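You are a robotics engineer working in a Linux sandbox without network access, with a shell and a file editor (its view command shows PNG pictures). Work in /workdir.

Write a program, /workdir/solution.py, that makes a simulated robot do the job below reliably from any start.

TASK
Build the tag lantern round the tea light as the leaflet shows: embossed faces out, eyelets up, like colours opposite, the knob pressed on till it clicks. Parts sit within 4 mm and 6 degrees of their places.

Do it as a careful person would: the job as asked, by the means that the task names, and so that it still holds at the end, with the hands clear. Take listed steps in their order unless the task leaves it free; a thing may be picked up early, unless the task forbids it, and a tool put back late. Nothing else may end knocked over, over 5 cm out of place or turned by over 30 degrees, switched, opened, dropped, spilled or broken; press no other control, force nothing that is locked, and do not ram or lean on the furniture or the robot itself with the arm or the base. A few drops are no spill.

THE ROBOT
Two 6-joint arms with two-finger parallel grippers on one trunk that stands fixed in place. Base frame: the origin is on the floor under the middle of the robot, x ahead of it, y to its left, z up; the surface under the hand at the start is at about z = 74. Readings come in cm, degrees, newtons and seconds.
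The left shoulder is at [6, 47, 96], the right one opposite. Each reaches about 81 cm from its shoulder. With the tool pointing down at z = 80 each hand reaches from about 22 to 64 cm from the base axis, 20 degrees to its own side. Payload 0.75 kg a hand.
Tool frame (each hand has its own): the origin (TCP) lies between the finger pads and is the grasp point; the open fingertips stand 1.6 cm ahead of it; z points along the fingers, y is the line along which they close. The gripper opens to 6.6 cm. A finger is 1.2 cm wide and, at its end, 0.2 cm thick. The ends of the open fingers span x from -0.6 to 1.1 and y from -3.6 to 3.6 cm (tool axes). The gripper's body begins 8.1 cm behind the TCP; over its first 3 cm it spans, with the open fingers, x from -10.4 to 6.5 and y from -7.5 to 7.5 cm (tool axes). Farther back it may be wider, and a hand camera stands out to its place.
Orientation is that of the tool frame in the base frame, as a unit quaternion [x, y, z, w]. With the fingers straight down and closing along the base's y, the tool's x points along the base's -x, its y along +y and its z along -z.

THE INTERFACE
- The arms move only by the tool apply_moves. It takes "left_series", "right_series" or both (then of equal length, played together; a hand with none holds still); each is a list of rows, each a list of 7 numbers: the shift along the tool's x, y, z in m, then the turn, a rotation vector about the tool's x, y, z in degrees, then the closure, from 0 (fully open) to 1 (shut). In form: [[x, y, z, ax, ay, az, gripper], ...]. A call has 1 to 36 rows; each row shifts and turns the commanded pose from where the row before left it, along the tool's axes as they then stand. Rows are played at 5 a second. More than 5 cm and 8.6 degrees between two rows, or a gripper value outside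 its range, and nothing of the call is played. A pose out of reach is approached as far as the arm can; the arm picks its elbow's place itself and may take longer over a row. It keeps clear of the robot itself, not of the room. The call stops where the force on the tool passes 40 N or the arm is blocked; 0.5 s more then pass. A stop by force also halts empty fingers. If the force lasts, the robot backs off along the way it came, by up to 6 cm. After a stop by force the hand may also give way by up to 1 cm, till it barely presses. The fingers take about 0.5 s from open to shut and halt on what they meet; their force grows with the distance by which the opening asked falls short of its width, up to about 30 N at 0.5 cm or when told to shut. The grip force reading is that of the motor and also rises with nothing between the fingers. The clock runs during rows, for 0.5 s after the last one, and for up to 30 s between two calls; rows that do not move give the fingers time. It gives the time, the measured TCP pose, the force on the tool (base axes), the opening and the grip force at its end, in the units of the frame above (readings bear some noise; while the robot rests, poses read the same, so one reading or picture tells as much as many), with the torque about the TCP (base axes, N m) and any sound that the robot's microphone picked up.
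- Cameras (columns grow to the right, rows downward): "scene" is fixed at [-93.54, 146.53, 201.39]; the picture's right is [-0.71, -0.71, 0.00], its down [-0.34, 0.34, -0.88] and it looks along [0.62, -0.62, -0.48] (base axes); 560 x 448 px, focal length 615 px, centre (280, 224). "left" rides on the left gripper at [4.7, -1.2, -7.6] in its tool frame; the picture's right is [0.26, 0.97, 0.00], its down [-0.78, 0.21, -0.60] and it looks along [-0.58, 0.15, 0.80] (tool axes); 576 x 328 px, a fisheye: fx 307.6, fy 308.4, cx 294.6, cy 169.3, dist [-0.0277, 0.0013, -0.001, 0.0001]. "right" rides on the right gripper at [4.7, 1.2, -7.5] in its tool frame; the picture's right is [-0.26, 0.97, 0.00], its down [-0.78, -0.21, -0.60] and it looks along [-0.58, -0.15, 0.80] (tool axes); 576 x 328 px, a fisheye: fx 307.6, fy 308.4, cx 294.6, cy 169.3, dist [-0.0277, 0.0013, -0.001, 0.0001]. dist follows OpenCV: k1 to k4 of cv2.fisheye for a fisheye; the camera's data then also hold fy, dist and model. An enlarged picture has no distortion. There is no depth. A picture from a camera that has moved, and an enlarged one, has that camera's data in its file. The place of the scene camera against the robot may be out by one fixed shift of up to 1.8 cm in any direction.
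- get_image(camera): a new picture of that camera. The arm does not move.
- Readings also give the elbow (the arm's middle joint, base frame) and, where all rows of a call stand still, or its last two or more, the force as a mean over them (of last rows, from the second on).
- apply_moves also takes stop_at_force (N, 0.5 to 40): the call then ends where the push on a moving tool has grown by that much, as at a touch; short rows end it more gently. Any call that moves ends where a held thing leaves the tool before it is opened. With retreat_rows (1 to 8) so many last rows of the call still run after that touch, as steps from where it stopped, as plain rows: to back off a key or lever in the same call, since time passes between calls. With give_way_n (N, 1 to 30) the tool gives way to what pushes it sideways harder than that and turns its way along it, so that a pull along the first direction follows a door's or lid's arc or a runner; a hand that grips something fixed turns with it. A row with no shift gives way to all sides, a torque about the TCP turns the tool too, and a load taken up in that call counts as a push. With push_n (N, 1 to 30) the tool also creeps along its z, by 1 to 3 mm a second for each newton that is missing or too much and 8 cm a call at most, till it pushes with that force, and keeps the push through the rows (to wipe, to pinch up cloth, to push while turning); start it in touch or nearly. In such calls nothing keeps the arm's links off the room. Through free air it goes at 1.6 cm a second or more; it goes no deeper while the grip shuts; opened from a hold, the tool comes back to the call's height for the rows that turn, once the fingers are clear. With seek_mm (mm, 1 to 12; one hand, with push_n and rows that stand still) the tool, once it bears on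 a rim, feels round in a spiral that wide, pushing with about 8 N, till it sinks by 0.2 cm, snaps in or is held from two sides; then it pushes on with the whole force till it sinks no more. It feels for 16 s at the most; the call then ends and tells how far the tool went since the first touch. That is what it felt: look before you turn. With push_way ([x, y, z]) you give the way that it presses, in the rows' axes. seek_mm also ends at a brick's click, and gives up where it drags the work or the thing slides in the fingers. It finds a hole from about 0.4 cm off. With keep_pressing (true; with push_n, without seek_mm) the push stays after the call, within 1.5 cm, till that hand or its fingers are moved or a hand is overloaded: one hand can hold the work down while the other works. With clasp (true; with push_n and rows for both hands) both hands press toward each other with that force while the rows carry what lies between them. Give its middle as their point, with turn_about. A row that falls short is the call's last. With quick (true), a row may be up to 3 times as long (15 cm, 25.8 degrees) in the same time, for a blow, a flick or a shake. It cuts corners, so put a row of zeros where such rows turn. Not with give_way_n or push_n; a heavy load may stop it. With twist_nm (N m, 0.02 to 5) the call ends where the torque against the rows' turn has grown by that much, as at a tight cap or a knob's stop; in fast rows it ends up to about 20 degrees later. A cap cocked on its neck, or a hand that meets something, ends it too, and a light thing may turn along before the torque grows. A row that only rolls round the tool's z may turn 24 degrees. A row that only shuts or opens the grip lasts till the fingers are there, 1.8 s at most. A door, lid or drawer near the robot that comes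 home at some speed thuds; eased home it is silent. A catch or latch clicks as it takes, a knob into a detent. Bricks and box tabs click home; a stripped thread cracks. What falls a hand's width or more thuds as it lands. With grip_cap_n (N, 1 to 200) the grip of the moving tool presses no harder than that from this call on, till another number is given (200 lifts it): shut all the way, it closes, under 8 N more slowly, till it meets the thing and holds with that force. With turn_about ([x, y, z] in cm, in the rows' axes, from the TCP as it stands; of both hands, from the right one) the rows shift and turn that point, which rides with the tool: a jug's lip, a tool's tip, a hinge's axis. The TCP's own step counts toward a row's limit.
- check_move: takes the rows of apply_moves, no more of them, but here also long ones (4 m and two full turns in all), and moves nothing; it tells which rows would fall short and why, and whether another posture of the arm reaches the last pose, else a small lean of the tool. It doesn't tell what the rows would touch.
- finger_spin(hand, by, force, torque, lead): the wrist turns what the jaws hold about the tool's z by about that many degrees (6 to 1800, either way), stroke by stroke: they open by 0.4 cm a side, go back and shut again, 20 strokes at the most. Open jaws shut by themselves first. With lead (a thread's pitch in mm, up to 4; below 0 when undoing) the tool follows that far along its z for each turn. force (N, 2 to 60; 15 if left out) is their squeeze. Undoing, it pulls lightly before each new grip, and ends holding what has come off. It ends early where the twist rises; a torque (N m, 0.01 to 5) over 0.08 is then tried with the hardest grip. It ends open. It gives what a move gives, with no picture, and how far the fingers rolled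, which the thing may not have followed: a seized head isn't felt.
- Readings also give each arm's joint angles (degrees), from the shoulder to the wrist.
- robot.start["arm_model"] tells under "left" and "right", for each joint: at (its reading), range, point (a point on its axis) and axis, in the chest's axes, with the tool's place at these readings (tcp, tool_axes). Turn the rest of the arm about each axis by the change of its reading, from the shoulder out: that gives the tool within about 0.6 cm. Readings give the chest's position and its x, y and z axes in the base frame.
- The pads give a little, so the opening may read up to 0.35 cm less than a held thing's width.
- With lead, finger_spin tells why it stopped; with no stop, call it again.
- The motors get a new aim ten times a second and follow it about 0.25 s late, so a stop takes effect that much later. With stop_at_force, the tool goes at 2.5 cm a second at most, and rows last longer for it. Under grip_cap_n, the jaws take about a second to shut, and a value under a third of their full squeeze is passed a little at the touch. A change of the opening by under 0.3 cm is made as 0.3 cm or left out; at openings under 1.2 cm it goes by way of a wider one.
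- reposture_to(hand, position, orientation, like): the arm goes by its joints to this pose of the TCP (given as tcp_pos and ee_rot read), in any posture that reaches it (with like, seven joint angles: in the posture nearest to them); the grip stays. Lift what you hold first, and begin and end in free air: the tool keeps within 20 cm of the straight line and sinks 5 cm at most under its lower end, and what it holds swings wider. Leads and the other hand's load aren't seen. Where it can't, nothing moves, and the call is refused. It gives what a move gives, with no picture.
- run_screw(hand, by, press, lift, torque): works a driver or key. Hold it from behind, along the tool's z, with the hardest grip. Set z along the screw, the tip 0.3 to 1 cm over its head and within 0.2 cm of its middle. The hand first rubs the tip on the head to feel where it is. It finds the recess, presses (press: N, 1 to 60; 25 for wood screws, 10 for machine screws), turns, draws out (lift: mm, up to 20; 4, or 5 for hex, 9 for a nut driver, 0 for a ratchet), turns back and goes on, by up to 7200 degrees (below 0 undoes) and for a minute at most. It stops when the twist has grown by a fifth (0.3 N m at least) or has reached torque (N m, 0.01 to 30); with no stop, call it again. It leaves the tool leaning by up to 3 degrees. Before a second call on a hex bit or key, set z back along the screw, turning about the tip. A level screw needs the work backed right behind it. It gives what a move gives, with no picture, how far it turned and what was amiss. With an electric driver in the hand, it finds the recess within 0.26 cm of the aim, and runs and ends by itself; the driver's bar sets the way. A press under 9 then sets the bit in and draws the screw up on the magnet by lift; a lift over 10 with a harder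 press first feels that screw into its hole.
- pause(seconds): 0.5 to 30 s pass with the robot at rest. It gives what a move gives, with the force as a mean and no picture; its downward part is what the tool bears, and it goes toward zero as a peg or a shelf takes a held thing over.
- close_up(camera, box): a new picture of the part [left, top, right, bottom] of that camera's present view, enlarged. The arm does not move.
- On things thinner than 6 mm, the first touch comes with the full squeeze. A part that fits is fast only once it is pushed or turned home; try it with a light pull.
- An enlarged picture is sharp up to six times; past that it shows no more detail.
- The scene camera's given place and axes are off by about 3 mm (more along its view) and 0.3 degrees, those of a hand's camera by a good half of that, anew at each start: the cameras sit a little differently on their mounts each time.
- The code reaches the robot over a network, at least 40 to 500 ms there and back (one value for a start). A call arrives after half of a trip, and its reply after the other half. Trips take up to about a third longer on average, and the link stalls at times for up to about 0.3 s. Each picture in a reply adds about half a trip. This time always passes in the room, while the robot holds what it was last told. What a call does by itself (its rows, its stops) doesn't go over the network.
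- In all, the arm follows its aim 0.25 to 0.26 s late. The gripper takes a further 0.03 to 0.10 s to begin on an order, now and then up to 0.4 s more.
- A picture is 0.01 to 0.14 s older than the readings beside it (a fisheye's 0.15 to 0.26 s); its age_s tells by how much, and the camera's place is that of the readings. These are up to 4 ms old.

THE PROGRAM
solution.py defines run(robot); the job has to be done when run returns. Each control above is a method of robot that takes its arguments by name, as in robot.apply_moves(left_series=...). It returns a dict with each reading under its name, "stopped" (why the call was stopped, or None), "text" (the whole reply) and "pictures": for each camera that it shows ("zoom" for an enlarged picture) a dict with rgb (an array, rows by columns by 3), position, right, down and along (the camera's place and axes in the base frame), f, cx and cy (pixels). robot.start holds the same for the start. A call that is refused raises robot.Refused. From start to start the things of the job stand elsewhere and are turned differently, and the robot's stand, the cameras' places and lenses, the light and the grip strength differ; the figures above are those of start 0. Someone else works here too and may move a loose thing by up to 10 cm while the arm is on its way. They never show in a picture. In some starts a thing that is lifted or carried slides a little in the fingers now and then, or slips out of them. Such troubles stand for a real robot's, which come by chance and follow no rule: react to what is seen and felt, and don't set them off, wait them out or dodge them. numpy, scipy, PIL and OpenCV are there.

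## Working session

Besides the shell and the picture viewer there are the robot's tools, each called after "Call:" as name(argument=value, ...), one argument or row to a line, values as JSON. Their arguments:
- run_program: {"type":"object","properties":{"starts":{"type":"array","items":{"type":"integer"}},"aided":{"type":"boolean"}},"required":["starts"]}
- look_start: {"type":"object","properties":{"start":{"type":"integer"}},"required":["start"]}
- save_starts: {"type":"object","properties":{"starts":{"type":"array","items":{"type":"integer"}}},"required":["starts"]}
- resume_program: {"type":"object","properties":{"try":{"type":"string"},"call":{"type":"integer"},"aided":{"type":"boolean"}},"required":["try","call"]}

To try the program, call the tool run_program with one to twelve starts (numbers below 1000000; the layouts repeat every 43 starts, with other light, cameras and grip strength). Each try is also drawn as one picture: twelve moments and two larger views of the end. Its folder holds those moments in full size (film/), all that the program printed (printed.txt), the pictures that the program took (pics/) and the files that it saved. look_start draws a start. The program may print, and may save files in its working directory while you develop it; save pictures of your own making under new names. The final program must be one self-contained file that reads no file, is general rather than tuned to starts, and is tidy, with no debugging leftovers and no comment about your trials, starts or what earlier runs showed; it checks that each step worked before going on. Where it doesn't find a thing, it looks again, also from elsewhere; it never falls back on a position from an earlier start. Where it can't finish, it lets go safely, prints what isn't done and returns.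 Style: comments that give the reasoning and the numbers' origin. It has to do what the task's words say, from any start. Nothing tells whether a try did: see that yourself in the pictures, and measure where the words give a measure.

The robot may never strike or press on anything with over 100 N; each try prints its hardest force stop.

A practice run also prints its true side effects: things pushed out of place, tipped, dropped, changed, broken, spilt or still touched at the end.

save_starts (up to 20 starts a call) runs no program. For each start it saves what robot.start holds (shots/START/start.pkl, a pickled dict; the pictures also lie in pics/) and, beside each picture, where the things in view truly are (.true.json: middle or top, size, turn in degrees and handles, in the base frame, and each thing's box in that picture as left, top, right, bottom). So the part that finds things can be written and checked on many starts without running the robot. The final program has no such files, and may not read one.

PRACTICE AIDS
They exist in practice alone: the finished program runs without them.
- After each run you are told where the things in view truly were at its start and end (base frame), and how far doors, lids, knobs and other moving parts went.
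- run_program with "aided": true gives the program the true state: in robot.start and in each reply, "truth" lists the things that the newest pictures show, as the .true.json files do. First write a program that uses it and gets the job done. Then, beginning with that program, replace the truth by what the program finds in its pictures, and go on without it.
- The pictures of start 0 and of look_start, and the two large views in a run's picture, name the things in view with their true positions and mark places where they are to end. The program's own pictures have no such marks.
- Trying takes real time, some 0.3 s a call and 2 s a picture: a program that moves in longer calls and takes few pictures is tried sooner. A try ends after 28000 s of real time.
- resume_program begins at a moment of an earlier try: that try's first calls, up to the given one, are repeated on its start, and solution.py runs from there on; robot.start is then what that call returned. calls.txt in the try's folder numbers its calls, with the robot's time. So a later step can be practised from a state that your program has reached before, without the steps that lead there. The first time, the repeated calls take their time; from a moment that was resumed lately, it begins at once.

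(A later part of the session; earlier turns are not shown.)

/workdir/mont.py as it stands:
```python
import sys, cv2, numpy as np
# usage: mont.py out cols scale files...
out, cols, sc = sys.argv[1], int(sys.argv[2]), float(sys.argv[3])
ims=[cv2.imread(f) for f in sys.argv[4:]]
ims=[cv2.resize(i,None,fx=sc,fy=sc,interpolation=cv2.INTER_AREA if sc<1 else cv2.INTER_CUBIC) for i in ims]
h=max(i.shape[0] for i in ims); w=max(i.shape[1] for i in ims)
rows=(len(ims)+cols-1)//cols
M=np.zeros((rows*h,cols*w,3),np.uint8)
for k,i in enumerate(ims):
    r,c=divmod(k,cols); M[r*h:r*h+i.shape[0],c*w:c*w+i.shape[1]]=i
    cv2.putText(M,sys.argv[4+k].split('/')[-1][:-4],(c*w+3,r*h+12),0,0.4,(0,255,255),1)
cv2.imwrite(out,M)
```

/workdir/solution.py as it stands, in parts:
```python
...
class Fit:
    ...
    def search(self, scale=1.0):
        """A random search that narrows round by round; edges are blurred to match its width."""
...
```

Call:
run_program(
  starts=[640,641,642,643,644,645,646,647],
  aided=true,
)

```text
start 640: the program ran to its end; ended at 1552 s after 855 calls; force stops 0; side effects: none; picture: runs/066_start640/film.png
truly, at the start (base frame, cm): lantern foot middle [52.3, -1.5, 75.1], turned -61.0 degrees; battery tea light middle [48.0, 12.1, 76.3], turned -74.0 degrees; grooved post middle [54.8, 35.2, 81.5], turned -91.0 degrees; grooved post middle [54.7, 29.2, 81.5], turned -91.0 degrees; grooved post middle [54.6, 23.2, 81.5], turned -91.0 degrees; grooved post middle [54.5, 17.2, 81.5], turned -91.0 degrees; pink pierced tag middle [48.3, -20.9, 80.2], turned -93.0 degrees; teal pierced tag middle [47.8, -31.9, 80.2], turned -93.0 degrees; pink pierced tag middle [53.8, -32.2, 80.2], turned -93.0 degrees; teal pierced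 tag middle [54.3, -21.2, 80.2], turned -93.0 degrees; lantern top frame middle [41.6, 40.8, 75.4], turned -174.0 degrees; copper roof middle [32.5, -38.4, 77.4], turned 163.0 degrees; roof knob middle [48.5, -37.9, 75.9], turned 59.0 degrees; lantern tag board middle [44.0, -26.2, 75.5], turned -93.0 degrees; lantern post board middle [46.2, 26.3, 75.1], turned -91.0 degrees
truly, at the end (base frame, cm): lantern foot middle [35.3, -5.2, 75.1], turned -81.0 degrees; grooved post middle [31.7, -2.6, 81.3], turned -171.0 degrees; grooved post middle [37.9, -1.6, 81.3], turned -171.0 degrees; grooved post middle [32.7, -8.9, 81.3], turned -171.0 degrees; grooved post middle [39.0, -7.8, 81.3], turned -171.0 degrees; pink pierced tag middle [38.5, -4.8, 81.6], turned 99.0 degrees; teal pierced tag middle [35.9, -8.4, 81.6], turned 9.0 degrees; pink pierced tag middle [32.2, -5.8, 81.6], turned -80.0 degrees; teal pierced tag middle [34.8, -2.1, 81.6], turned -170.0 degrees; lantern top frame middle [35.3, -5.2, 87.7], turned 10.0 degrees; copper roof middle [35.4, -5.2, 90.0], turned -170.0 degrees; roof knob middle [35.4, -5.2, 92.9], turned -18.0 degrees; lantern tag board middle [43.9, -26.2, 75.5], turned -93.0 degrees; lantern post board middle [46.0, 26.2, 75.1], turned -91.0 degrees
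frame: the frame has slipped out of the fingers; trying again
frame: the frame has slipped out of the fingers; trying again
roof: the roof has slipped out of the fingers; trying again
roof: the roof has slipped out of the fingers; trying again

start 641: the program ran to its end; ended at 1745 s after 989 calls; force stops 0; side effects: none; picture: runs/066_start641/film.png
truly, at the start (base frame, cm): lantern foot middle [47.0, 2.3, 75.1], turned -7.0 degrees; battery tea light middle [36.4, 15.1, 76.6], turned -149.0 degrees; grooved post middle [51.1, 34.5, 81.5], turned -98.0 degrees; grooved post middle [50.3, 28.5, 81.5], turned -98.0 degrees; grooved post middle [49.4, 22.6, 81.5], turned -98.0 degrees; grooved post middle [48.6, 16.7, 81.5], turned -98.0 degrees; pink pierced tag middle [44.0, -23.0, 80.2], turned -90.0 degrees; teal pierced tag middle [44.0, -34.0, 80.2], turned -90.0 degrees; pink pierced tag middle [50.0, -34.0, 80.2], turned -90.0 degrees; teal pierced tag middle [50.0, -23.0, 80.2], turned -90.0 degrees; lantern top frame middle [43.1, 40.0, 75.6], turned 118.0 degrees; copper roof middle [31.8, -13.8, 77.0], turned 2.0 degrees; roof knob middle [35.7, -46.9, 75.0], turned 180.0 degrees; lantern tag board middle [40.0, -28.5, 75.5], turned -90.0 degrees; lantern post board middle [41.4, 26.8, 75.1], turned -98.0 degrees
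truly, at the end (base frame, cm): lantern foot middle [34.5, -5.9, 75.1], turned 11.0 degrees; battery tea light middle [34.6, -5.9, 77.5], turned 163.0 degrees; grooved post middle [30.8, -3.5, 81.3], turned -169.0 degrees; grooved post middle [37.0, -2.2, 81.3], turned -169.0 degrees; grooved post middle [32.0, -9.6, 81.3], turned -169.0 degrees; grooved post middle [38.3, -8.4, 81.3], turned -168.0 degrees; pink pierced tag middle [35.1, -9.0, 81.6], turned 11.0 degrees; teal pierced tag middle [31.4, -6.5, 81.6], turned -79.0 degrees; lantern top frame middle [34.5, -5.9, 87.7], turned 11.0 degrees; copper roof middle [34.6, -6.0, 90.0], turned -80.0 degrees; roof knob middle [34.6, -6.0, 92.9], turned -153.0 degrees; lantern tag board middle [39.7, -28.5, 75.5], turned -90.0 degrees; lantern post board middle [41.2, 26.7, 75.1], turned -98.0 degrees
frame: the frame has slipped out of the fingers; trying again
roof: the roof has slipped out of the fingers; trying again
roof: the roof has slipped out of the fingers; trying again
roof: the frame has come off its pins; trying again
roof: the roof has slipped out of the fingers; trying again

start 642: the program ran to its end; ended at 3039 s after 1485 calls; force stops 0; side effects: lantern roof on the floor; picture: runs/066_start642/film.png
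truly, at the start (base frame, cm): lantern foot middle [47.3, -4.5, 75.1], turned 146.0 degrees; battery tea light middle [47.5, 22.7, 76.6], turned -26.0 degrees; grooved post middle [58.5, 33.4, 81.5], turned -98.0 degrees; grooved post middle [57.7, 27.4, 81.5], turned -98.0 degrees; grooved post middle [56.8, 21.5, 81.5], turned -98.0 degrees; grooved post middle [56.0, 15.6, 81.5], turned -98.0 degrees; pink pierced tag middle [49.0, -23.0, 80.2], turned -90.0 degrees; teal pierced tag middle [49.0, -34.0, 80.2], turned -90.0 degrees; pink pierced tag middle [55.0, -34.0, 80.2], turned -90.0 degrees; teal pierced tag middle [55.0, -23.0, 80.2], turned -90.0 degrees; lantern top frame middle [47.5, 40.5, 75.5], turned 111.0 degrees; copper roof middle [30.6, -26.4, 77.1], turned 154.0 degrees; roof knob middle [42.3, -33.0, 75.9], turned 117.0 degrees; lantern tag board middle [45.0, -28.5, 75.5], turned -90.0 degrees; lantern post board middle [48.8, 25.7, 75.1], turned -98.0 degrees
truly, at the end (base frame, cm): lantern foot middle [35.7, -6.6, 75.1], turned -169.0 degrees; battery tea light middle [35.8, -6.6, 77.5], turned 56.0 degrees; grooved post middle [32.0, -4.1, 81.3], turned -169.0 degrees; grooved post middle [38.2, -2.9, 81.3], turned -169.0 degrees; grooved post middle [33.2, -10.3, 81.3], turned -170.0 degrees; grooved post middle [39.4, -9.1, 81.3], turned -169.0 degrees; pink pierced tag middle [36.3, -9.7, 81.6], turned 11.0 degrees; pink pierced tag middle [35.1, -3.4, 81.6], turned -169.0 degrees; teal pierced tag middle [32.7, -7.1, 81.6], turned -80.0 degrees; lantern top frame middle [35.7, -6.6, 87.7], turned -170.0 degrees; copper roof middle [1.0, -37.3, 2.6], turned -23.0 degrees; roof knob middle [42.2, -33.0, 75.9], turned 117.0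 degrees; lantern post board middle [48.7, 25.5, 75.1], turned -99.0 degrees; lantern tag board middle [44.9, -28.5, 75.5], turned -90.0 degrees
tea light: the tea light isn't where it should be; trying again
frame: the frame has slipped out of the fingers; trying again
roof: the roof has slipped out of the fingers; trying again
roof: the roof offers no grip that is free and within reach; trying again
roof: the roof offers no grip that is free and within reach; trying again
roof: the roof is nowhere to be seen; trying again
roof: the roof is nowhere to be seen; trying again
roof: the roof offers no grip that is free and within reach; trying again
roof: the roof offers no grip that is free and within reach; trying again
roof: the roof offers no grip that is free and within reach; trying again
roof: the roof offers no grip that is free and within reach; trying again
roof: the roof offers no grip that is free and within reach; trying again
roof: the roof offers no grip that is free and within reach; trying again
roof: the roof offers no grip that is free and within reach; trying again

start 643: the program ran to its end; ended at 1725 s after 972 calls; force stops 0; side effects: none; picture: runs/066_start643/film.png
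truly, at the start (base frame, cm): lantern foot middle [38.2, -5.5, 75.1], turned -31.0 degrees; battery tea light middle [41.7, 13.4, 76.6], turned -118.0 degrees; grooved post middle [53.2, 30.7, 81.5], turned -75.0 degrees; grooved post middle [54.8, 24.9, 81.5], turned -75.0 degrees; grooved post middle [56.3, 19.1, 81.5], turned -75.0 degrees; grooved post middle [57.8, 13.3, 81.5], turned -75.0 degrees; pink pierced tag middle [46.5, -21.8, 80.2], turned -88.0 degrees; teal pierced tag middle [46.9, -32.8, 80.2], turned -88.0 degrees; pink pierced tag middle [52.8, -32.6, 80.2], turned -88.0 degrees; teal pierced tag middle [52.4, -21.6, 80.2], turned -88.0 degrees; lantern top frame middle [38.0, 30.2, 75.6], turned -80.0 degrees; copper roof middle [34.9, -28.7, 77.5], turned 84.0 degrees; roof knob middle [47.1, -42.4, 75.1], turned -34.0 degrees; lantern tag board middle [42.7, -27.4, 75.5], turned -88.0 degrees; inking leaflet middle [68.1, 91.0, 85.3], turned -90.0 degrees
truly, at the end (base frame, cm): lantern foot middle [35.2, -6.9, 75.1], turned 10.0 degrees; grooved post middle [31.6, -4.3, 81.3], turned -170.0 degrees; grooved post middle [37.8, -3.2, 81.3], turned -170.0 degrees; grooved post middle [32.6, -10.5, 81.3], turned -170.0 degrees; grooved post middle [38.9, -9.5, 81.3], turned -170.0 degrees; teal pierced tag middle [35.7, -10.0, 81.6], turned 9.0 degrees; pink pierced tag middle [32.1, -7.4, 81.6], turned -81.0 degrees; teal pierced tag middle [34.7, -3.8, 81.6], turned -170.0 degrees; lantern top frame middle [35.2, -6.9, 87.7], turned 100.0 degrees; copper roof middle [35.2, -6.9, 90.0], turned -80.0 degrees; roof knob middle [35.2, -6.9, 92.9], turned -144.0 degrees; lantern tag board middle [42.5, -27.4, 75.5], turned -88.0 degrees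; lantern post board middle [47.0, 19.9, 75.1], turned -75.0 degrees
frame: the frame has slipped out of the fingers; trying again
roof: the roof has slipped out of the fingers; trying again
roof: the roof has slipped out of the fingers; trying again
roof: the roof has slipped out of the fingers; trying again
knob: the roof isn't where it should be; trying again

start 644: the program ran to its end; ended at 1546 s after 880 calls; force stops 0; side effects: none; picture: runs/066_start644/film.png
truly, at the start (base frame, cm): lantern foot middle [51.3, -8.1, 75.1], turned -70.0 degrees; battery tea light middle [35.0, 13.9, 76.6], turned -128.0 degrees; grooved post middle [52.9, 28.0, 81.5], turned -95.0 degrees; grooved post middle [52.4, 22.0, 81.5], turned -95.0 degrees; grooved post middle [51.8, 16.0, 81.5], turned -95.0 degrees; grooved post middle [51.3, 10.1, 81.5], turned -95.0 degrees; pink pierced tag middle [49.6, -27.2, 80.2], turned -90.0 degrees; teal pierced tag middle [49.6, -38.2, 80.2], turned -90.0 degrees; pink pierced tag middle [55.6, -38.2, 80.2], turned -90.0 degrees; teal pierced tag middle [55.6, -27.2, 80.2], turned -90.0 degrees; lantern top frame middle [41.4, 27.9, 75.9], turned -105.0 degrees; copper roof middle [31.0, -20.7, 77.1], turned -21.0 degrees; roof knob middle [45.6, -43.3, 75.9], turned 35.0 degrees; lantern tag board middle [45.6, -32.7, 75.5], turned -90.0 degrees; lantern post board middle [43.6, 19.8, 75.1], turned -95.0 degrees
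truly, at the end (base frame, cm): lantern foot middle [35.8, -5.6, 75.1], turned -80.0 degrees; battery tea light middle [35.9, -5.7, 77.5], turned -119.0 degrees; grooved post middle [32.2, -3.0, 81.3], turned -170.0 degrees; grooved post middle [38.4, -1.9, 81.3], turned -170.0 degrees; grooved post middle [33.2, -9.2, 81.3], turned -170.0 degrees; grooved post middle [39.5, -8.2, 81.3], turned -170.0 degrees; teal pierced tag middle [36.4, -8.7, 81.6], turned 10.0 degrees; pink pierced tag middle [32.7, -6.1, 81.6], turned -80.0 degrees; teal pierced tag middle [35.4, -2.5, 81.6], turned -170.0 degrees; lantern top frame middle [35.8, -5.6, 87.7], turned 10.0 degrees; copper roof middle [35.8, -5.7, 90.0], turned 100.0 degrees; roof knob middle [35.8, -5.7, 92.9], turned 71.0 degrees; lantern tag board middle [45.4, -32.7, 75.5], turned -90.0 degrees; lantern post board middle [43.4, 19.8, 75.1], turned -95.0 degrees
frame: the frame has slipped out of the fingers; trying again
roof: the roof has slipped out of the fingers; trying again
roof: the roof has slipped out of the fingers; trying again
roof: the roof has slipped out of the fingers; trying again

start 645: the program ran to its end; ended at 5574 s after 1999 calls; force stops 0; side effects: none; picture: runs/066_start645/film.png
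truly, at the start (base frame, cm): lantern foot middle [44.9, -7.2, 75.1], turned 161.0 degrees; battery tea light middle [33.1, 18.2, 76.6], turned -55.0 degrees; grooved post middle [55.2, 28.2, 81.5], turned -96.0 degrees; grooved post middle [54.5, 22.2, 81.5], turned -96.0 degrees; grooved post middle [53.9, 16.3, 81.5], turned -96.0 degrees; grooved post middle [53.2, 10.3, 81.5], turned -96.0 degrees; pink pierced tag middle [49.0, -28.0, 80.2], turned -90.0 degrees; teal pierced tag middle [49.0, -39.0, 80.2], turned -90.0 degrees; pink pierced tag middle [55.0, -39.0, 80.2], turned -90.0 degrees; teal pierced tag middle [55.0, -28.0, 80.2], turned -90.0 degrees; lantern top frame middle [44.8, 21.8, 75.8], turned 118.0 degrees; copper roof middle [41.0, -21.5, 77.4], turned 120.0 degrees; roof knob middle [52.1, -34.2, 75.9], turned -27.0 degrees; lantern tag board middle [45.0, -33.5, 75.5], turned -90.0 degrees; inking leaflet middle [68.1, 86.0, 85.3], turned -90.0 degrees
truly, at the end (base frame, cm): lantern foot middle [36.5, -6.4, 75.1], turned -168.0 degrees; grooved post middle [32.8, -4.0, 81.3], turned -168.0 degrees; grooved post middle [39.2, -2.6, 81.3], turned -169.0 degrees; grooved post middle [34.0, -10.1, 81.3], turned -168.0 degrees; grooved post middle [40.3, -8.8, 81.3], turned -169.0 degrees; pink pierced tag middle [37.1, -9.5, 81.6], turned 11.0 degrees; teal pierced tag middle [39.7, -5.8, 81.6], turned 100.0 degrees; pink pierced tag middle [35.8, -3.3, 81.6], turned -168.0 degrees; teal pierced tag middle [33.4, -7.1, 81.6], turned -78.0 degrees; lantern top frame middle [40.2, -1.6, 84.4], turned 134.0 degrees; copper roof middle [41.0, -21.5, 77.4], turned 120.0 degrees; lantern tag board middle [45.0, -33.5, 75.5], turned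 -90.0 degrees; lantern post board middle [45.5, 20.2, 75.1], turned -97.0 degrees; lantern leaflet middle [77.2, -10.2, 87.3], turned -81.0 degrees
frame: the frame has slipped out of the fingers; trying again
frame: the frame offers no grip that is free and within reach; trying again
frame: the frame offers no grip that is free and within reach; trying again
frame: the frame offers no grip that is free and within reach; trying again
frame: the frame offers no grip that is free and within reach; trying again
frame: the frame offers no grip that is free and within reach; trying again
frame: the frame offers no grip that is free and within reach; trying again
frame: the frame offers no grip that is free and within reach; trying again
frame: the frame offers no grip that is free and within reach; trying again
frame: the frame offers no grip that is free and within reach; trying again
frame: the frame offers no grip that is free and within reach; trying again
frame: the frame offers no grip that is free and within reach; trying again

start 646: the program ran to its end; ended at 4178 s after 1631 calls; force stops 0; side effects: none; picture: runs/066_start646/film.png
truly, at the start (base frame, cm): lantern foot middle [50.5, 1.0, 75.1], turned -37.0 degrees; battery tea light middle [51.9, 12.1, 76.3], turned 124.0 degrees; grooved post middle [63.2, 34.3, 81.5], turned -96.0 degrees; grooved post middle [62.6, 28.4, 81.5], turned -96.0 degrees; grooved post middle [62.0, 22.4, 81.5], turned -96.0 degrees; grooved post middle [61.5, 16.4, 81.5], turned -96.0 degrees; pink pierced tag middle [54.0, -23.0, 80.2], turned -90.0 degrees; teal pierced tag middle [54.0, -34.0, 80.2], turned -90.0 degrees; pink pierced tag middle [60.0, -34.0, 80.2], turned -90.0 degrees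; teal pierced tag middle [60.0, -23.0, 80.2], turned -90.0 degrees; lantern top frame middle [48.7, 34.2, 76.1], turned 45.0 degrees; copper roof middle [47.6, -16.9, 77.5], turned -84.0 degrees; roof knob middle [47.5, -43.1, 75.1], turned 136.0 degrees; lantern tag board middle [50.0, -28.5, 75.5], turned -90.0 degrees
truly, at the end (base frame, cm): lantern foot middle [36.8, -6.4, 75.1], turned -79.0 degrees; grooved post middle [33.1, -3.9, 81.3], turned -169.0 degrees; grooved post middle [39.2, -2.6, 81.3], turned -169.0 degrees; grooved post middle [34.3, -10.1, 81.3], turned -169.0 degrees; teal pierced tag middle [37.4, -9.4, 81.6], turned 11.0 degrees; pink pierced tag middle [33.7, -7.0, 81.6], turned -79.0 degrees; teal pierced tag middle [36.2, -3.2, 81.6], turned -167.0 degrees; lantern top frame middle [39.4, -1.9, 85.2], turned -53.0 degrees; copper roof middle [47.4, -16.9, 77.5], turned -84.0 degrees; roof knob middle [47.5, -43.1, 75.1], turned 136.0 degrees; lantern tag board middle [49.7, -28.5, 75.5], turned -90.0 degrees; lantern post board middle [53.6, 26.3, 75.1], turned -96.0 degrees
frame: the frame has slipped out of the fingers; trying again
frame: the frame offers no grip that is free and within reach; trying again
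frame: the frame offers no grip that is free and within reach; trying again
frame: the frame offers no grip that is free and within reach; trying again
frame: the frame offers no grip that is free and within reach; trying again
frame: the frame offers no grip that is free and within reach; trying again
frame: the frame offers no grip that is free and within reach; trying again
frame: the frame offers no grip that is free and within reach; trying again
frame: the frame offers no grip that is free and within reach; trying again
frame: the frame offers no grip that is free and within reach; trying again
frame: the frame offers no grip that is free and within reach; trying again
frame: the frame offers no grip that is free and within reach; trying again

start 647: the program ran to its end; ended at 1728 s after 945 calls; force stops 0; side effects: none; picture: runs/066_start647/film.png
truly, at the start (base frame, cm): lantern foot middle [51.3, 2.6, 75.1], turned -148.0 degrees; battery tea light middle [39.8, 12.5, 76.3], turned 160.0 degrees; grooved post middle [53.5, 35.5, 81.5], turned -90.0 degrees; grooved post middle [53.5, 29.5, 81.5], turned -90.0 degrees; grooved post middle [53.5, 23.5, 81.5], turned -90.0 degrees; grooved post middle [53.5, 17.5, 81.5], turned -90.0 degrees; pink pierced tag middle [48.7, -20.9, 80.2], turned -85.0 degrees; teal pierced tag middle [49.7, -31.8, 80.2], turned -85.0 degrees; pink pierced tag middle [55.7, -31.3, 80.2], turned -85.0 degrees; teal pierced tag middle [54.7, -20.4, 80.2], turned -85.0 degrees; lantern top frame middle [46.8, 29.5, 75.8], turned -88.0 degrees; copper roof middle [34.1, -16.1, 77.5], turned -107.0 degrees; roof knob middle [44.0, -43.1, 75.1], turned 13.0 degrees; lantern tag board middle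 [45.2, -26.7, 75.5], turned -85.0 degrees; lantern post board middle [45.0, 26.5, 75.1], turned -90.0 degrees
truly, at the end (base frame, cm): lantern foot middle [35.2, -6.9, 75.1], turned -170.0 degrees; grooved post middle [31.5, -4.3, 81.3], turned -170.0 degrees; grooved post middle [37.8, -3.2, 81.3], turned -170.0 degrees; grooved post middle [32.6, -10.6, 81.3], turned -170.0 degrees; grooved post middle [38.9, -9.5, 81.3], turned -170.0 degrees; pink pierced tag middle [35.7, -10.0, 81.6], turned 10.0 degrees; pink pierced tag middle [34.7, -3.8, 81.6], turned -170.0 degrees; teal pierced tag middle [32.1, -7.4, 81.6], turned -80.0 degrees; lantern top frame middle [35.2, -6.9, 87.7], turned -170.0 degrees; copper roof middle [35.2, -6.9, 90.0], turned -81.0 degrees; roof knob middle [35.2, -6.9, 92.9], turned 170.0 degrees; lantern post board middle [44.6, 26.4, 75.1], turned -90.0 degrees; lantern tag board middle [45.1, -26.7, 75.5], turned -85.0 degrees
frame: the frame has slipped out of the fingers; trying again
roof: the roof has slipped out of the fingers; trying again
roof: the roof has slipped out of the fingers; trying again
roof: the roof has slipped out of the fingers; trying again
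```

```bash
cd /workdir; cp solution_062.py solution.py; for d in runs/066_*; do echo $d; grep -E "####|ALL DONE|Trouble|Error" $d/log.txt | grep -v RECOVER | sed 's/| err.*true/true/' | cut -c1-140; done
```

```text
runs/066_start640
 565  790s #### DROP frame 0.61 [32.96 -4.84 98.16]
 602  836s #### FOUND frame at [41.39  9.61 74.99] yaw 20 tilt 4.9 true tilt 175
 613  850s #### DROP frame 0.48 [35.65 -0.9  98.32]
 628  866s #### ON LANTERN frame at [36.41 -2.96 87.59] yaw -1 tilt 0.0 true tilt 180
 683  943s #### DROP roof 0.07 [ 32.19 -38.1   89.27]
 702  969s #### FOUND roof at [ 27.04 -33.63  76.58] yaw 80 tilt 0.2 true tilt 0
 714  986s #### DROP roof 0.74 [35.05 -4.84 94.94]
 723  998s #### ON LANTERN roof at [34.99 -5.16 89.71] yaw 100 tilt 0.3 true tilt 0
 773 1075s #### FOUND knob at [ 47.89 -37.81  75.99] yaw -3 tilt 0.3 true tilt 0
 855 1188s ALL DONE
runs/066_start641
  75  107s #### FOUND knob at [ 35.3  -47.21  75.27] yaw -0 tilt 89.7 true tilt 90
 613  835s #### DROP frame 0.94 [31.79 -6.68 92.67]
 622  846s #### ON LANTERN frame at [35.29 -5.9  88.4 ] yaw 11 tilt 0.2 true tilt 0
 681  925s #### DROP roof 0.52 [ 37.1  -11.26  94.6 ]
 715  966s #### FOUND roof at [ 37.41 -14.68  77.61] yaw 8 tilt 6.3 true tilt 6
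 729  985s #### DROP roof 0.86 [34.92 -6.12 95.33]
 738  996s #### ON LANTERN roof at [34.55 -6.07 91.03] yaw 12 tilt 12.8 true tilt 13
 852 1151s #### DROP roof 0.76 [34.55 -6.35 95.35]
 862 1163s #### ON LANTERN roof at [34.42 -6.25 89.77] yaw 101 tilt 0.3 true tilt 0
 909 1250s #### FOUND knob at [ 35.3  -47.23  75.28] yaw -0 tilt 89.9 true tilt 90
 989 1341s ALL DONE
runs/066_start642
 101  129s #### FOUND tea light at [42.06 26.31 76.6 ] yaw 2 tilt 0.5 true tilt 0
 605  776s #### DROP frame 0.59 [34.44 -2.95 97.4 ]
 613  785s #### ON LANTERN frame at [35.97 -5.15 88.49] yaw 6 tilt 0.1 true tilt 0
 663  846s #### DROP roof 0.19 [ 33.43 -20.45  92.62]
 720  957s #### FOUND roof at [35.15 -5.6  76.53] yaw 2 tilt 118.7 true tilt 0
 790 1081s #### FOUND roof at [35.96 -6.63 75.84] yaw 33 tilt 118.9 true tilt 0
1053 1605s #### FOUND roof at [35.4  -5.38 77.09] yaw 8 tilt 124.3 true tilt 0
1123 1691s #### FOUND roof at [35.21 -4.99 76.99] yaw 10 tilt 108.4 true tilt 0
1196 1793s #### FOUND roof at [35.57 -6.16 79.4 ] yaw 42 tilt 90.5 true tilt 0
1269 1915s #### FOUND roof at [35.38 -6.05 78.29] yaw 41 tilt 89.8 true tilt 0
1342 2009s #### FOUND roof at [35.37 -5.19 77.23] yaw 10 tilt 123.6 true tilt 0
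1415 2114s #### FOUND roof at [35.46 -6.3  75.82] yaw -178 tilt 132.6 true tilt 0
1485 2208s #### FOUND roof at [34.47 -5.83 76.63] yaw -81 tilt 128.3 true tilt 0
    c=Builder(robot); c.build(); c.clear_hands(); log('ALL DONE')
    raise Trouble(f"the {part.name} could not be put in its place")
load.Trouble: the roof could not be put in its place
runs/066_start643
 585  794s #### DROP frame 0.97 [31.85 -6.87 90.96]
 594  803s #### ON LANTERN frame at [35.58 -6.16 88.1 ] yaw 8 tilt 6.4 true tilt 7
 656  879s #### DROP roof 0.29 [ 38.42 -14.68  96.47]
 723 1000s #### FOUND roof at [ 29.11 -15.05  77.1 ] yaw 167 tilt 120.3 true tilt 120
 804 1141s #### FOUND roof at [ 38.3  -35.32  77.28] yaw 30 tilt 131.1 true tilt 131
 836 1198s #### DROP roof 0.54 [ 36.07  -6.94 100.88]
 845 1210s #### ON LANTERN roof at [36.56 -8.58 90.55] yaw 14 tilt 0.2 true tilt 0
 898 1298s #### FOUND knob at [ 47.75 -41.95  75.15] yaw 3 tilt 0.5 true tilt 0
 972 1371s ALL DONE
runs/066_start644
 603  843s #### DROP frame 0.86 [35.79 -2.43 92.2 ]
 612  853s #### ON LANTERN frame at [36.14 -5.76 88.39] yaw 9 tilt 0.2 true tilt 0
 665  929s #### DROP roof 0.14 [ 29.54 -19.92  93.93]
 683  949s #### FOUND roof at [ 31.46 -16.86  76.59] yaw 6 tilt 0.3 true tilt 0
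 694  960s #### DROP roof 0.01 [ 31.18 -17.37  87.05]
 712  984s #### FOUND roof at [ 30.28 -18.36  76.59] yaw 19 tilt 0.3 true tilt 0
 724  999s #### DROP roof 0.35 [ 35.38  -7.48 105.09]
 745 1024s #### ON LANTERN roof at [34.8  -9.14 90.56] yaw 74 tilt 0.2 true tilt 0
 795 1101s #### FOUND knob at [ 45.04 -43.58  75.95] yaw 3 tilt 0.7 true tilt 0
 880 1236s ALL DONE
runs/066_start645
 532  713s #### DROP frame 0.46 [32.74 -6.68 96.78]
 687 1247s #### FOUND frame at [35.51 -8.88 78.59] yaw 31 tilt 89.6 true tilt 87
 817 1539s #### FOUND frame at [ 34.4  -10.49  79.61] yaw 30 tilt 88.0 true tilt 87
 922 1727s #### FOUND frame at [33.7  -0.81 77.  ] yaw 20 tilt 54.2 true tilt 87
1029 1947s #### FOUND frame at [36.68 55.68 75.39] yaw 1 tilt 89.3 true tilt 87
1131 2187s #### FOUND frame at [35.25 -4.25 78.15] yaw 12 tilt 81.1 true tilt 87
1220 2299s #### FOUND frame at [33.21 -0.88 76.93] yaw 15 tilt 54.7 true tilt 87
1350 2539s #### FOUND frame at [33.83 -6.82 77.64] yaw 72 tilt 88.5 true tilt 87
1554 3059s #### FOUND frame at [40.86 -9.64 76.45] yaw 87 tilt 66.4 true tilt 87
1710 3442s #### FOUND frame at [33.37 -7.55 77.49] yaw -160 tilt 90.4 true tilt 87
1860 3795s #### FOUND frame at [34.88 -4.58 77.72] yaw 20 tilt 77.0 true tilt 87
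1999 4071s #### FOUND frame at [35.23 -9.23 77.88] yaw 102 tilt 67.1 true tilt 87
    c=Builder(robot); c.build(); c.clear_hands(); log('ALL DONE')
    raise Trouble(f"the {part.name} could not be put in its place")
load.Trouble: the frame could not be put in its place
runs/066_start646
 570  759s #### DROP frame 0.44 [34.81 -6.36 97.07]
 669 1016s #### FOUND frame at [62.47 30.73 74.48] yaw -4 tilt 47.3 true tilt 67
 753 1258s #### FOUND frame at [63.81 30.95 74.19] yaw -9 tilt 33.3 true tilt 67
 860 1527s #### FOUND frame at [31.18 -8.93 78.67] yaw 21 tilt 75.7 true tilt 67
 958 1698s #### FOUND frame at [63.27 29.39 72.76] yaw -6 tilt 33.3 true tilt 67
1041 1888s #### FOUND frame at [60.9  31.01 77.17] yaw -0 tilt 64.6 true tilt 67
1145 2115s #### FOUND frame at [31.62 -6.56 75.79] yaw -26 tilt 57.3 true tilt 67
1239 2269s #### FOUND frame at [38.08 -5.33 75.95] yaw 11 tilt 46.2 true tilt 67
1334 2423s #### FOUND frame at [63.39 31.29 73.95] yaw -3 tilt 14.2 true tilt 67
1418 2586s #### FOUND frame at [37.16 -0.2  77.07] yaw 14 tilt 55.2 true tilt 67
1516 2784s #### FOUND frame at [61.96 28.63 71.29] yaw -19 tilt 77.8 true tilt 67
1631 3090s #### FOUND frame at [ 48.33 -58.7   79.22] yaw -0 tilt 72.4 true tilt 67
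    c=Builder(robot); c.build(); c.clear_hands(); log('ALL DONE')
    raise Trouble(f"the {part.name} could not be put in its place")
load.Trouble: the frame could not be put in its place
runs/066_start647
  76  109s #### FOUND knob at [ 43.64 -43.25  75.18] yaw 3 tilt 0.1 true tilt 0
 526  742s #### DROP frame 0.95 [32.11 -7.5  92.06]
 535  753s #### ON LANTERN frame at [35.56 -6.85 88.45] yaw 10 tilt 0.3 true tilt 0
 587  819s #### DROP roof 0.47 [ 36.55  -8.61 100.46]
 668  961s #### FOUND roof at [ 38.01 -14.96  77.32] yaw 10 tilt 148.7 true tilt 149
 730 1102s #### DROP roof 0.34 [35.12 -5.07 99.4 ]
 739 1113s #### ON LANTERN roof at [36.51 -5.14 90.63] yaw 43 tilt 0.3 true tilt 0
 752 1126s #### DROP roof 0.05 [36.2  -5.49 95.65]
 761 1138s #### ON LANTERN roof at [36.39 -5.15 90.6 ] yaw 43 tilt 0.2 true tilt 0
 809 1227s #### FOUND knob at [ 43.61 -43.27  75.19] yaw 3 tilt 0.1 true tilt 0
 945 1372s ALL DONE
```

```bash
cd /workdir; python - <<'E'
import glob,re,os
for d in sorted(glob.glob('runs/*')):
    p=d+'/printed.txt'
    if not os.path.exists(p): continue
    t=open(p).read()
    if 'slipped' not in t: continue
    if re.search(r'runs/(059|06[0-1]|06[3-6])',d): continue
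    s=open(d+'/solution.py').read()
    if 'DROP' in s: continue
    L=[l.split() for l in open(d+'/calls.txt') if l[0].isdigit() or l.strip()[:1].isdigit()]
    what=[l.split(':')[0] for l in t.splitlines() if 'slipped' in l]
    out=[]
    for i,l in enumerate(L):
        if l[-1]=='pause':
            # back to last picture
            j=i-1
            while j>0 and L[j][-1]=='apply_moves': j-=1
            out.append([round(float(L[k][1])-float(L[k-1][1]),1) for k in range(j+1,i)])
    print(d,what,out)
E
cat src/p40_arm.py | sed -n 140,330p
```

```text
runs/034_start31 ['tea light'] [[1.2, 1.0, 1.0, 1.3, 1.6, 1.0, 3.3]]
runs/036_start29 ['frame', 'roof'] [[1.4, 1.0, 1.3, 1.6, 1.7], [1.4, 1.1, 1.2, 2.4]]
runs/036_start88 ['roof'] [[1.5, 1.3, 2.5]]
runs/037_start109 ['roof'] [[1.5, 1.2, 1.1, 1.3, 2.4]]
runs/039_start93 ['frame'] [[1.5, 1.2, 1.2, 1.3, 1.8, 1.1, 6.9]]
runs/042_start268 ['frame'] [[1.3, 1.1, 1.0, 1.3, 2.2]]
runs/045_start315 ['roof'] [[1.3, 1.0, 1.0, 1.6, 2.3]]
runs/051_start431 ['frame'] [[1.4, 1.0, 1.3, 1.7, 1.0, 6.3]]
runs/051_start458 ['roof'] [[1.5, 1.2, 1.3, 1.8, 1.1, 4.4]]
runs/053_start38 ['frame'] [[1.4, 1.1, 1.3, 1.7, 1.1, 2.2]]
runs/054_start594 ['roof'] [[1.6, 1.8, 1.6, 1.1, 5.6]]
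runs/054_start601 ['roof'] [[1.6, 1.3, 2.2]]
runs/056_start594 ['roof'] [[1.4, 1.1, 1.8, 1.6, 1.1, 2.0]]
runs/056_start613 ['frame'] [[1.5, 1.2, 1.3, 1.8, 1.2, 2.3]]
runs/056_start616 ['frame', 'roof'] [[1.4, 1.1, 1.1, 1.1, 1.1, 1.1, 1.1, 1.1, 1.1, 1.2, 1.7, 1.1, 6.0], [1.4, 1.1, 1.8, 1.7, 1.1, 2.1]]
runs/056_start618 ['frame'] [[1.6, 1.2, 1.1, 1.2, 1.1, 1.4, 1.7, 1.2, 6.8]]
runs/062_start636 ['frame'] [[1.3, 1.2, 2.1]]
            part.attach(None)
        return part

    def carrying(self, T):
        """The tool's pose that brings the held part to pose T."""
        return T @ inverse(self.pads.T @ self.held.T)

    def reading(self, name):
        return self.link.readings[f"{self.side}_{name}"]

    def read_pose(self):
        return pose(self.reading("tcp_pos"), Rotation.from_quat(self.reading("ee_rot")).as_matrix())

    def joints(self):
        """The motors' angles; the pose reading gives them more finely than their own readings."""
        rough = np.array(self.reading("joint angles"))[Kinematics.JOINTS]
        fine = self.kinematics.solve(self.read_pose(), rough)
        return rough if fine is None or np.abs(fine - rough).max() > 3 else fine

    def pose(self, joints=None):
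        return self.seen_error @ self.kinematics.forward((self.joints() if joints is None else joints) + self.offsets)

    def posture(self, T):
        """Rough motor angles for a true pose, or None where the arm would move badly."""
        joints = self.kinematics.posture(T)
        return joints - self.offsets if joints is not None and is_easy(joints - self.offsets) else None

    def bodies(self, joints=None, opening=None):
        """The hand, the forearm and what is held, as (shape, pose), here or at other joint angles."""
        T, points, axes = self.kinematics.chain((self.joints() if joints is None else joints) + self.offsets)
        T = self.seen_error @ T
        forearm = pose(points[2], np.c_[np.cross(axes[2], axes[3]), axes[2], axes[3]])
        hand = self.hand.shape if opening is None else make_hand(opening)
        held = [(self.held.shape, T @ self.pads.T @ self.held.T)] if self.held else []
        return [(hand, T), (FOREARM, forearm)] + held

    def correct(self, T):
        """A picture has shown that the tool is truly at T."""
        error = T @ inverse(self.pose()) @ self.seen_error
        self.seen_error = rigid(error[:3, 3], error[:3, :3].T)  # else rounding would treble each time

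    def solve(self, T, near=None):
        near = self.joints() if near is None else near
        joints = self.kinematics.solve(inverse(self.seen_error) @ T, near + self.offsets)
        return None if joints is None else joints - self.offsets

    def reach(self, T, near=None):
        joints = self.solve(T, near)
        if joints is None:
            raise Trouble(f"the {self.side} arm can't reach {np.round(T[:3, 3])}")
        return joints

    def rows_through(self, path):
        """Rows that lead the command through these joint angles, one row for each."""
        rows = []
        for joints in path:
            T = self.kinematics.forward(joints)
            step = inverse(self.command) @ T
            parts = int(max(np.linalg.norm(step[:3, 3]) / 4.9, np.linalg.norm(turn_of(step)) / 8.5)) + 1
            spin = turn_of(step) / parts
            for k in range(parts):
                rows.append([*(turn(-k * spin) @ step[:3, 3] / parts / 100), *spin, self.closure])
            self.command = T
        return rows

    def play(self, rows):
        for first in range(0, len(rows), 36):
            series = [[float(value) for value in row] for row in rows[first:first + 36]]
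            reply = self.link.call("apply_moves", **{f"{self.side}_series": series})
            if reply["stopped"]:
                self.lose_command()
                break
        self.refresh()
        if self.held and "left the tool" in (reply["stopped"] or ""):
            raise Slipped(self.release())
        return reply

    def lose_command(self):
        """After a stop the command lies somewhere near the reading."""
        self.command = self.read_pose()
        self.lag[:, 0] = 0
        self.lag_doubt[:, 0, 0] += 0.5 ** 2

    def follow(self, path, free=True):
        """Moves through joint angles, each joint's command leading by its friction. An arm that is
        held up goes back the way it came.

        `free` says that nothing is touched, so the lag at the end tells of the joints alone."""
        first = self.joints()
        before, way, aims = first, np.zeros(6), []
        for joints in path:
            # Under 0.06 degrees (0.5 mm) a joint is better left resting in its dead band.
            step = joints - before
            way = np.where(np.abs(step) > 0.06, np.sign(step), way)
            before = np.where(np.abs(step) > 0.06, joints, before)
            aims.append(joints + self.lag[:, 0] + 0.9 * way * self.lag[:, 1])
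        stopped = self.play(self.rows_through(aims + aims[-1:]))["stopped"]
        miss = difference(self.pose(), self.pose(path[-1]))
        if stopped or (free and (np.linalg.norm(miss[:3]) > 2.5 or np.linalg.norm(miss[3:]) > 6)):
            route = np.array([first, *path])
            back = route[np.linalg.norm(route - self.joints(), axis=1).argmin()::-1]
            self.play(self.rows_through(back + self.lag[:, 0]))
            self.lose_command()
            raise Trouble(f"the {self.side} arm was held up on its way ({stopped or 'something is in it'})")
        if free:
            self.learn_lag(aims[-1], way, first)

    def learn_lag(self, aim, way, first):
        """One Kalman step for each joint that has moved the way it was led."""
        now = self.joints()
        travelled = np.abs(now - first).sum()
        for i, noise in enumerate((0.06, 0.08, 0.08, 0.4, 0.2, 0.4)):
            P = self.lag_doubt[i] + np.diag([1e-3, 1e-4]) * (0.2 + travelled / 5)
            if way[i]:
                h = np.array([1.0, way[i]])
                gain = P @ h / (h @ P @ h + noise ** 2)
                self.lag[i] += gain * (aim[i] - now[i] - h @ self.lag[i])
                self.lag[i, 1] = np.clip(self.lag[i, 1], 0, 1.2)
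                P = P - np.outer(gain, h @ P)
            self.lag_doubt[i] = P

    def line(self, *poses, step=2.0, free=True):
        """Moves the true tool along straight lines, `step` cm (or thrice as many degrees) a row."""
        path, joints, here = [], self.joints(), self.pose()
        for T in poses:
            way = difference(T, here)
            count = int(max(np.linalg.norm(way[:3]) / step, np.linalg.norm(way[3:]) / (3 * step))) + 1
            for part in np.arange(1, count + 1) / count:
                joints = self.reach(between(here, T, part), joints)
                path.append(joints)
            here = T
        self.follow(path, free)

    def settle(self, T, within=0.04, tries=8, point=(0, 0, 0)):
        """Repeats a short move until that point of the tool is `within` so many cm of its aim."""
        for _ in range(tries):
            if np.abs(apply(self.pose(), point) - apply(T, point)).max() < within:
                break
            self.line(T)

    def creep(self, *poses):
        """Goes through poses that lie in one direction, a short move for each. Every move makes up for
        most of what the joints fell short in the last, which keeps the tool within 1.5 mm of its line."""
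        for T in poses:
            self.line(T, step=0.4, free=False)
            self.lag[:, 0] += 0.6 * (self.reach(T) - self.joints())

    def dipped(self, joints, point, z):
        """These joint angles with the shoulder alone turned until a point of the tool is at height z."""
        for _ in range(3):
            T, points, axes = self.kinematics.chain(joints + self.offsets)
            at = apply(self.seen_error @ T, point)
            joints = joints + np.eye(6)[1] * (z - at[2]) / (RAD * np.cross(axes[1], at - points[1])[2])
        return joints

    def bear_down(self, joints, depth):
        """Commands the tool `depth` cm below where it is held up at these joint angles. Each joint is
        wound up in proportion to its lever, so the push is straight down though the arm is springy."""
        T, points, axes = self.kinematics.chain(joints + self.offsets)
        levers = RAD * np.cross(axes, T[:3, 3] - points)[:, 2]
        wind = -levers * SOFTNESS
        aim = joints + self.lag[:, 0] + wind * depth / -(wind @ levers)
        return self.play(self.rows_through([aim, aim]))

    def grip(self, opening):
        """Opens or shuts the fingers to that many cm, and tells what they then read."""
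        self.closure = float(np.clip(1 - opening / 6.55, 0, 1))
        self.play([[0] * 6 + [self.closure]] * 2)
        return self.reading("opening")


class Trouble(Exception):
    """A step can't be done."""


class Lost(Trouble):
    """A part isn't where it was thought to be."""

    def __init__(self, part, why="isn't where it should be"):
        super().__init__(f"the {part.name} {why}")
        self.part = part


class Slipped(Lost):
    def __init__(self, part):
        super().__init__(part, "has slipped out of the fingers")
```

```bash
cd /workdir; python mont.py chk/r.png 2 1 $(ls runs/066_start645/film/*.png | tail -1) $(ls runs/066_start646/film/*.png | tail -1)
```

```text
(no output)
```

View /workdir/chk/r.png

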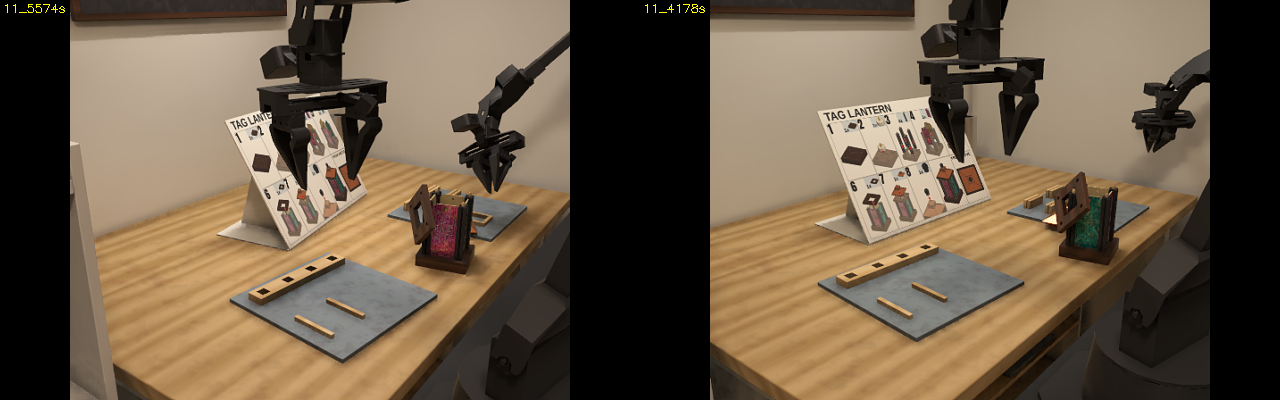

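```bash
cd /workdir; cat runs/034_start31/printed.txt | head; grep -E "RECOVER|FOUND|inspect|DONE" runs/034_start31/log.txt | cut -c1-220 | head -12; ls runs/066_start645/cp_rec* runs/066_start646/cp_rec* | head -30 | tr '\n' ' '; grep -n pause runs/066_start645/calls.txt runs/066_start646/calls.txt; grep -n "left the tool" -B2 -A1 runs/034_start31/moves.txt | cut -c1-420; cat dev/r624.py
```

```text
tea light: it slipped out of the fingers; trying again
The lantern is built.
runs/066_start645/cp_rec1029.pkl runs/066_start645/cp_rec1131.pkl runs/066_start645/cp_rec1220.pkl runs/066_start645/cp_rec1350.pkl runs/066_start645/cp_rec1554.pkl runs/066_start645/cp_rec1710.pkl runs/066_start645/cp_rec1860.pkl runs/066_start645/cp_rec532.pkl runs/066_start645/cp_rec687.pkl runs/066_start645/cp_rec817.pkl runs/066_start645/cp_rec922.pkl runs/066_start646/cp_rec1041.pkl runs/066_start646/cp_rec1145.pkl runs/066_start646/cp_rec1239.pkl runs/066_start646/cp_rec1334.pkl runs/066_start646/cp_rec1418.pkl runs/066_start646/cp_rec1516.pkl runs/066_start646/cp_rec570.pkl runs/066_start646/cp_rec669.pkl runs/066_start646/cp_rec753.pkl runs/066_start646/cp_rec860.pkl runs/066_start646/cp_rec958.pkl runs/066_start645/calls.txt:533:533 825.2 s pause
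runs/066_start646/calls.txt:571:571 949.4 s pause
import sys; sys.path.insert(0,'/workdir/dev')
from dev import *
def run(robot):
    try:
        c=restore(robot,'/workdir/runs/059_start624/cp_rec890.pkl')
        c.recover(c.roof,Slipped(c.roof)); c.set_roof(); c.set_knob(); c.clear_hands(); log('ALL DONE')
    except Exception: log(traceback.format_exc())grep: runs/034_start31/log.txt: No such file or directory
grep: runs/034_start31/moves.txt: No such file or directory
```

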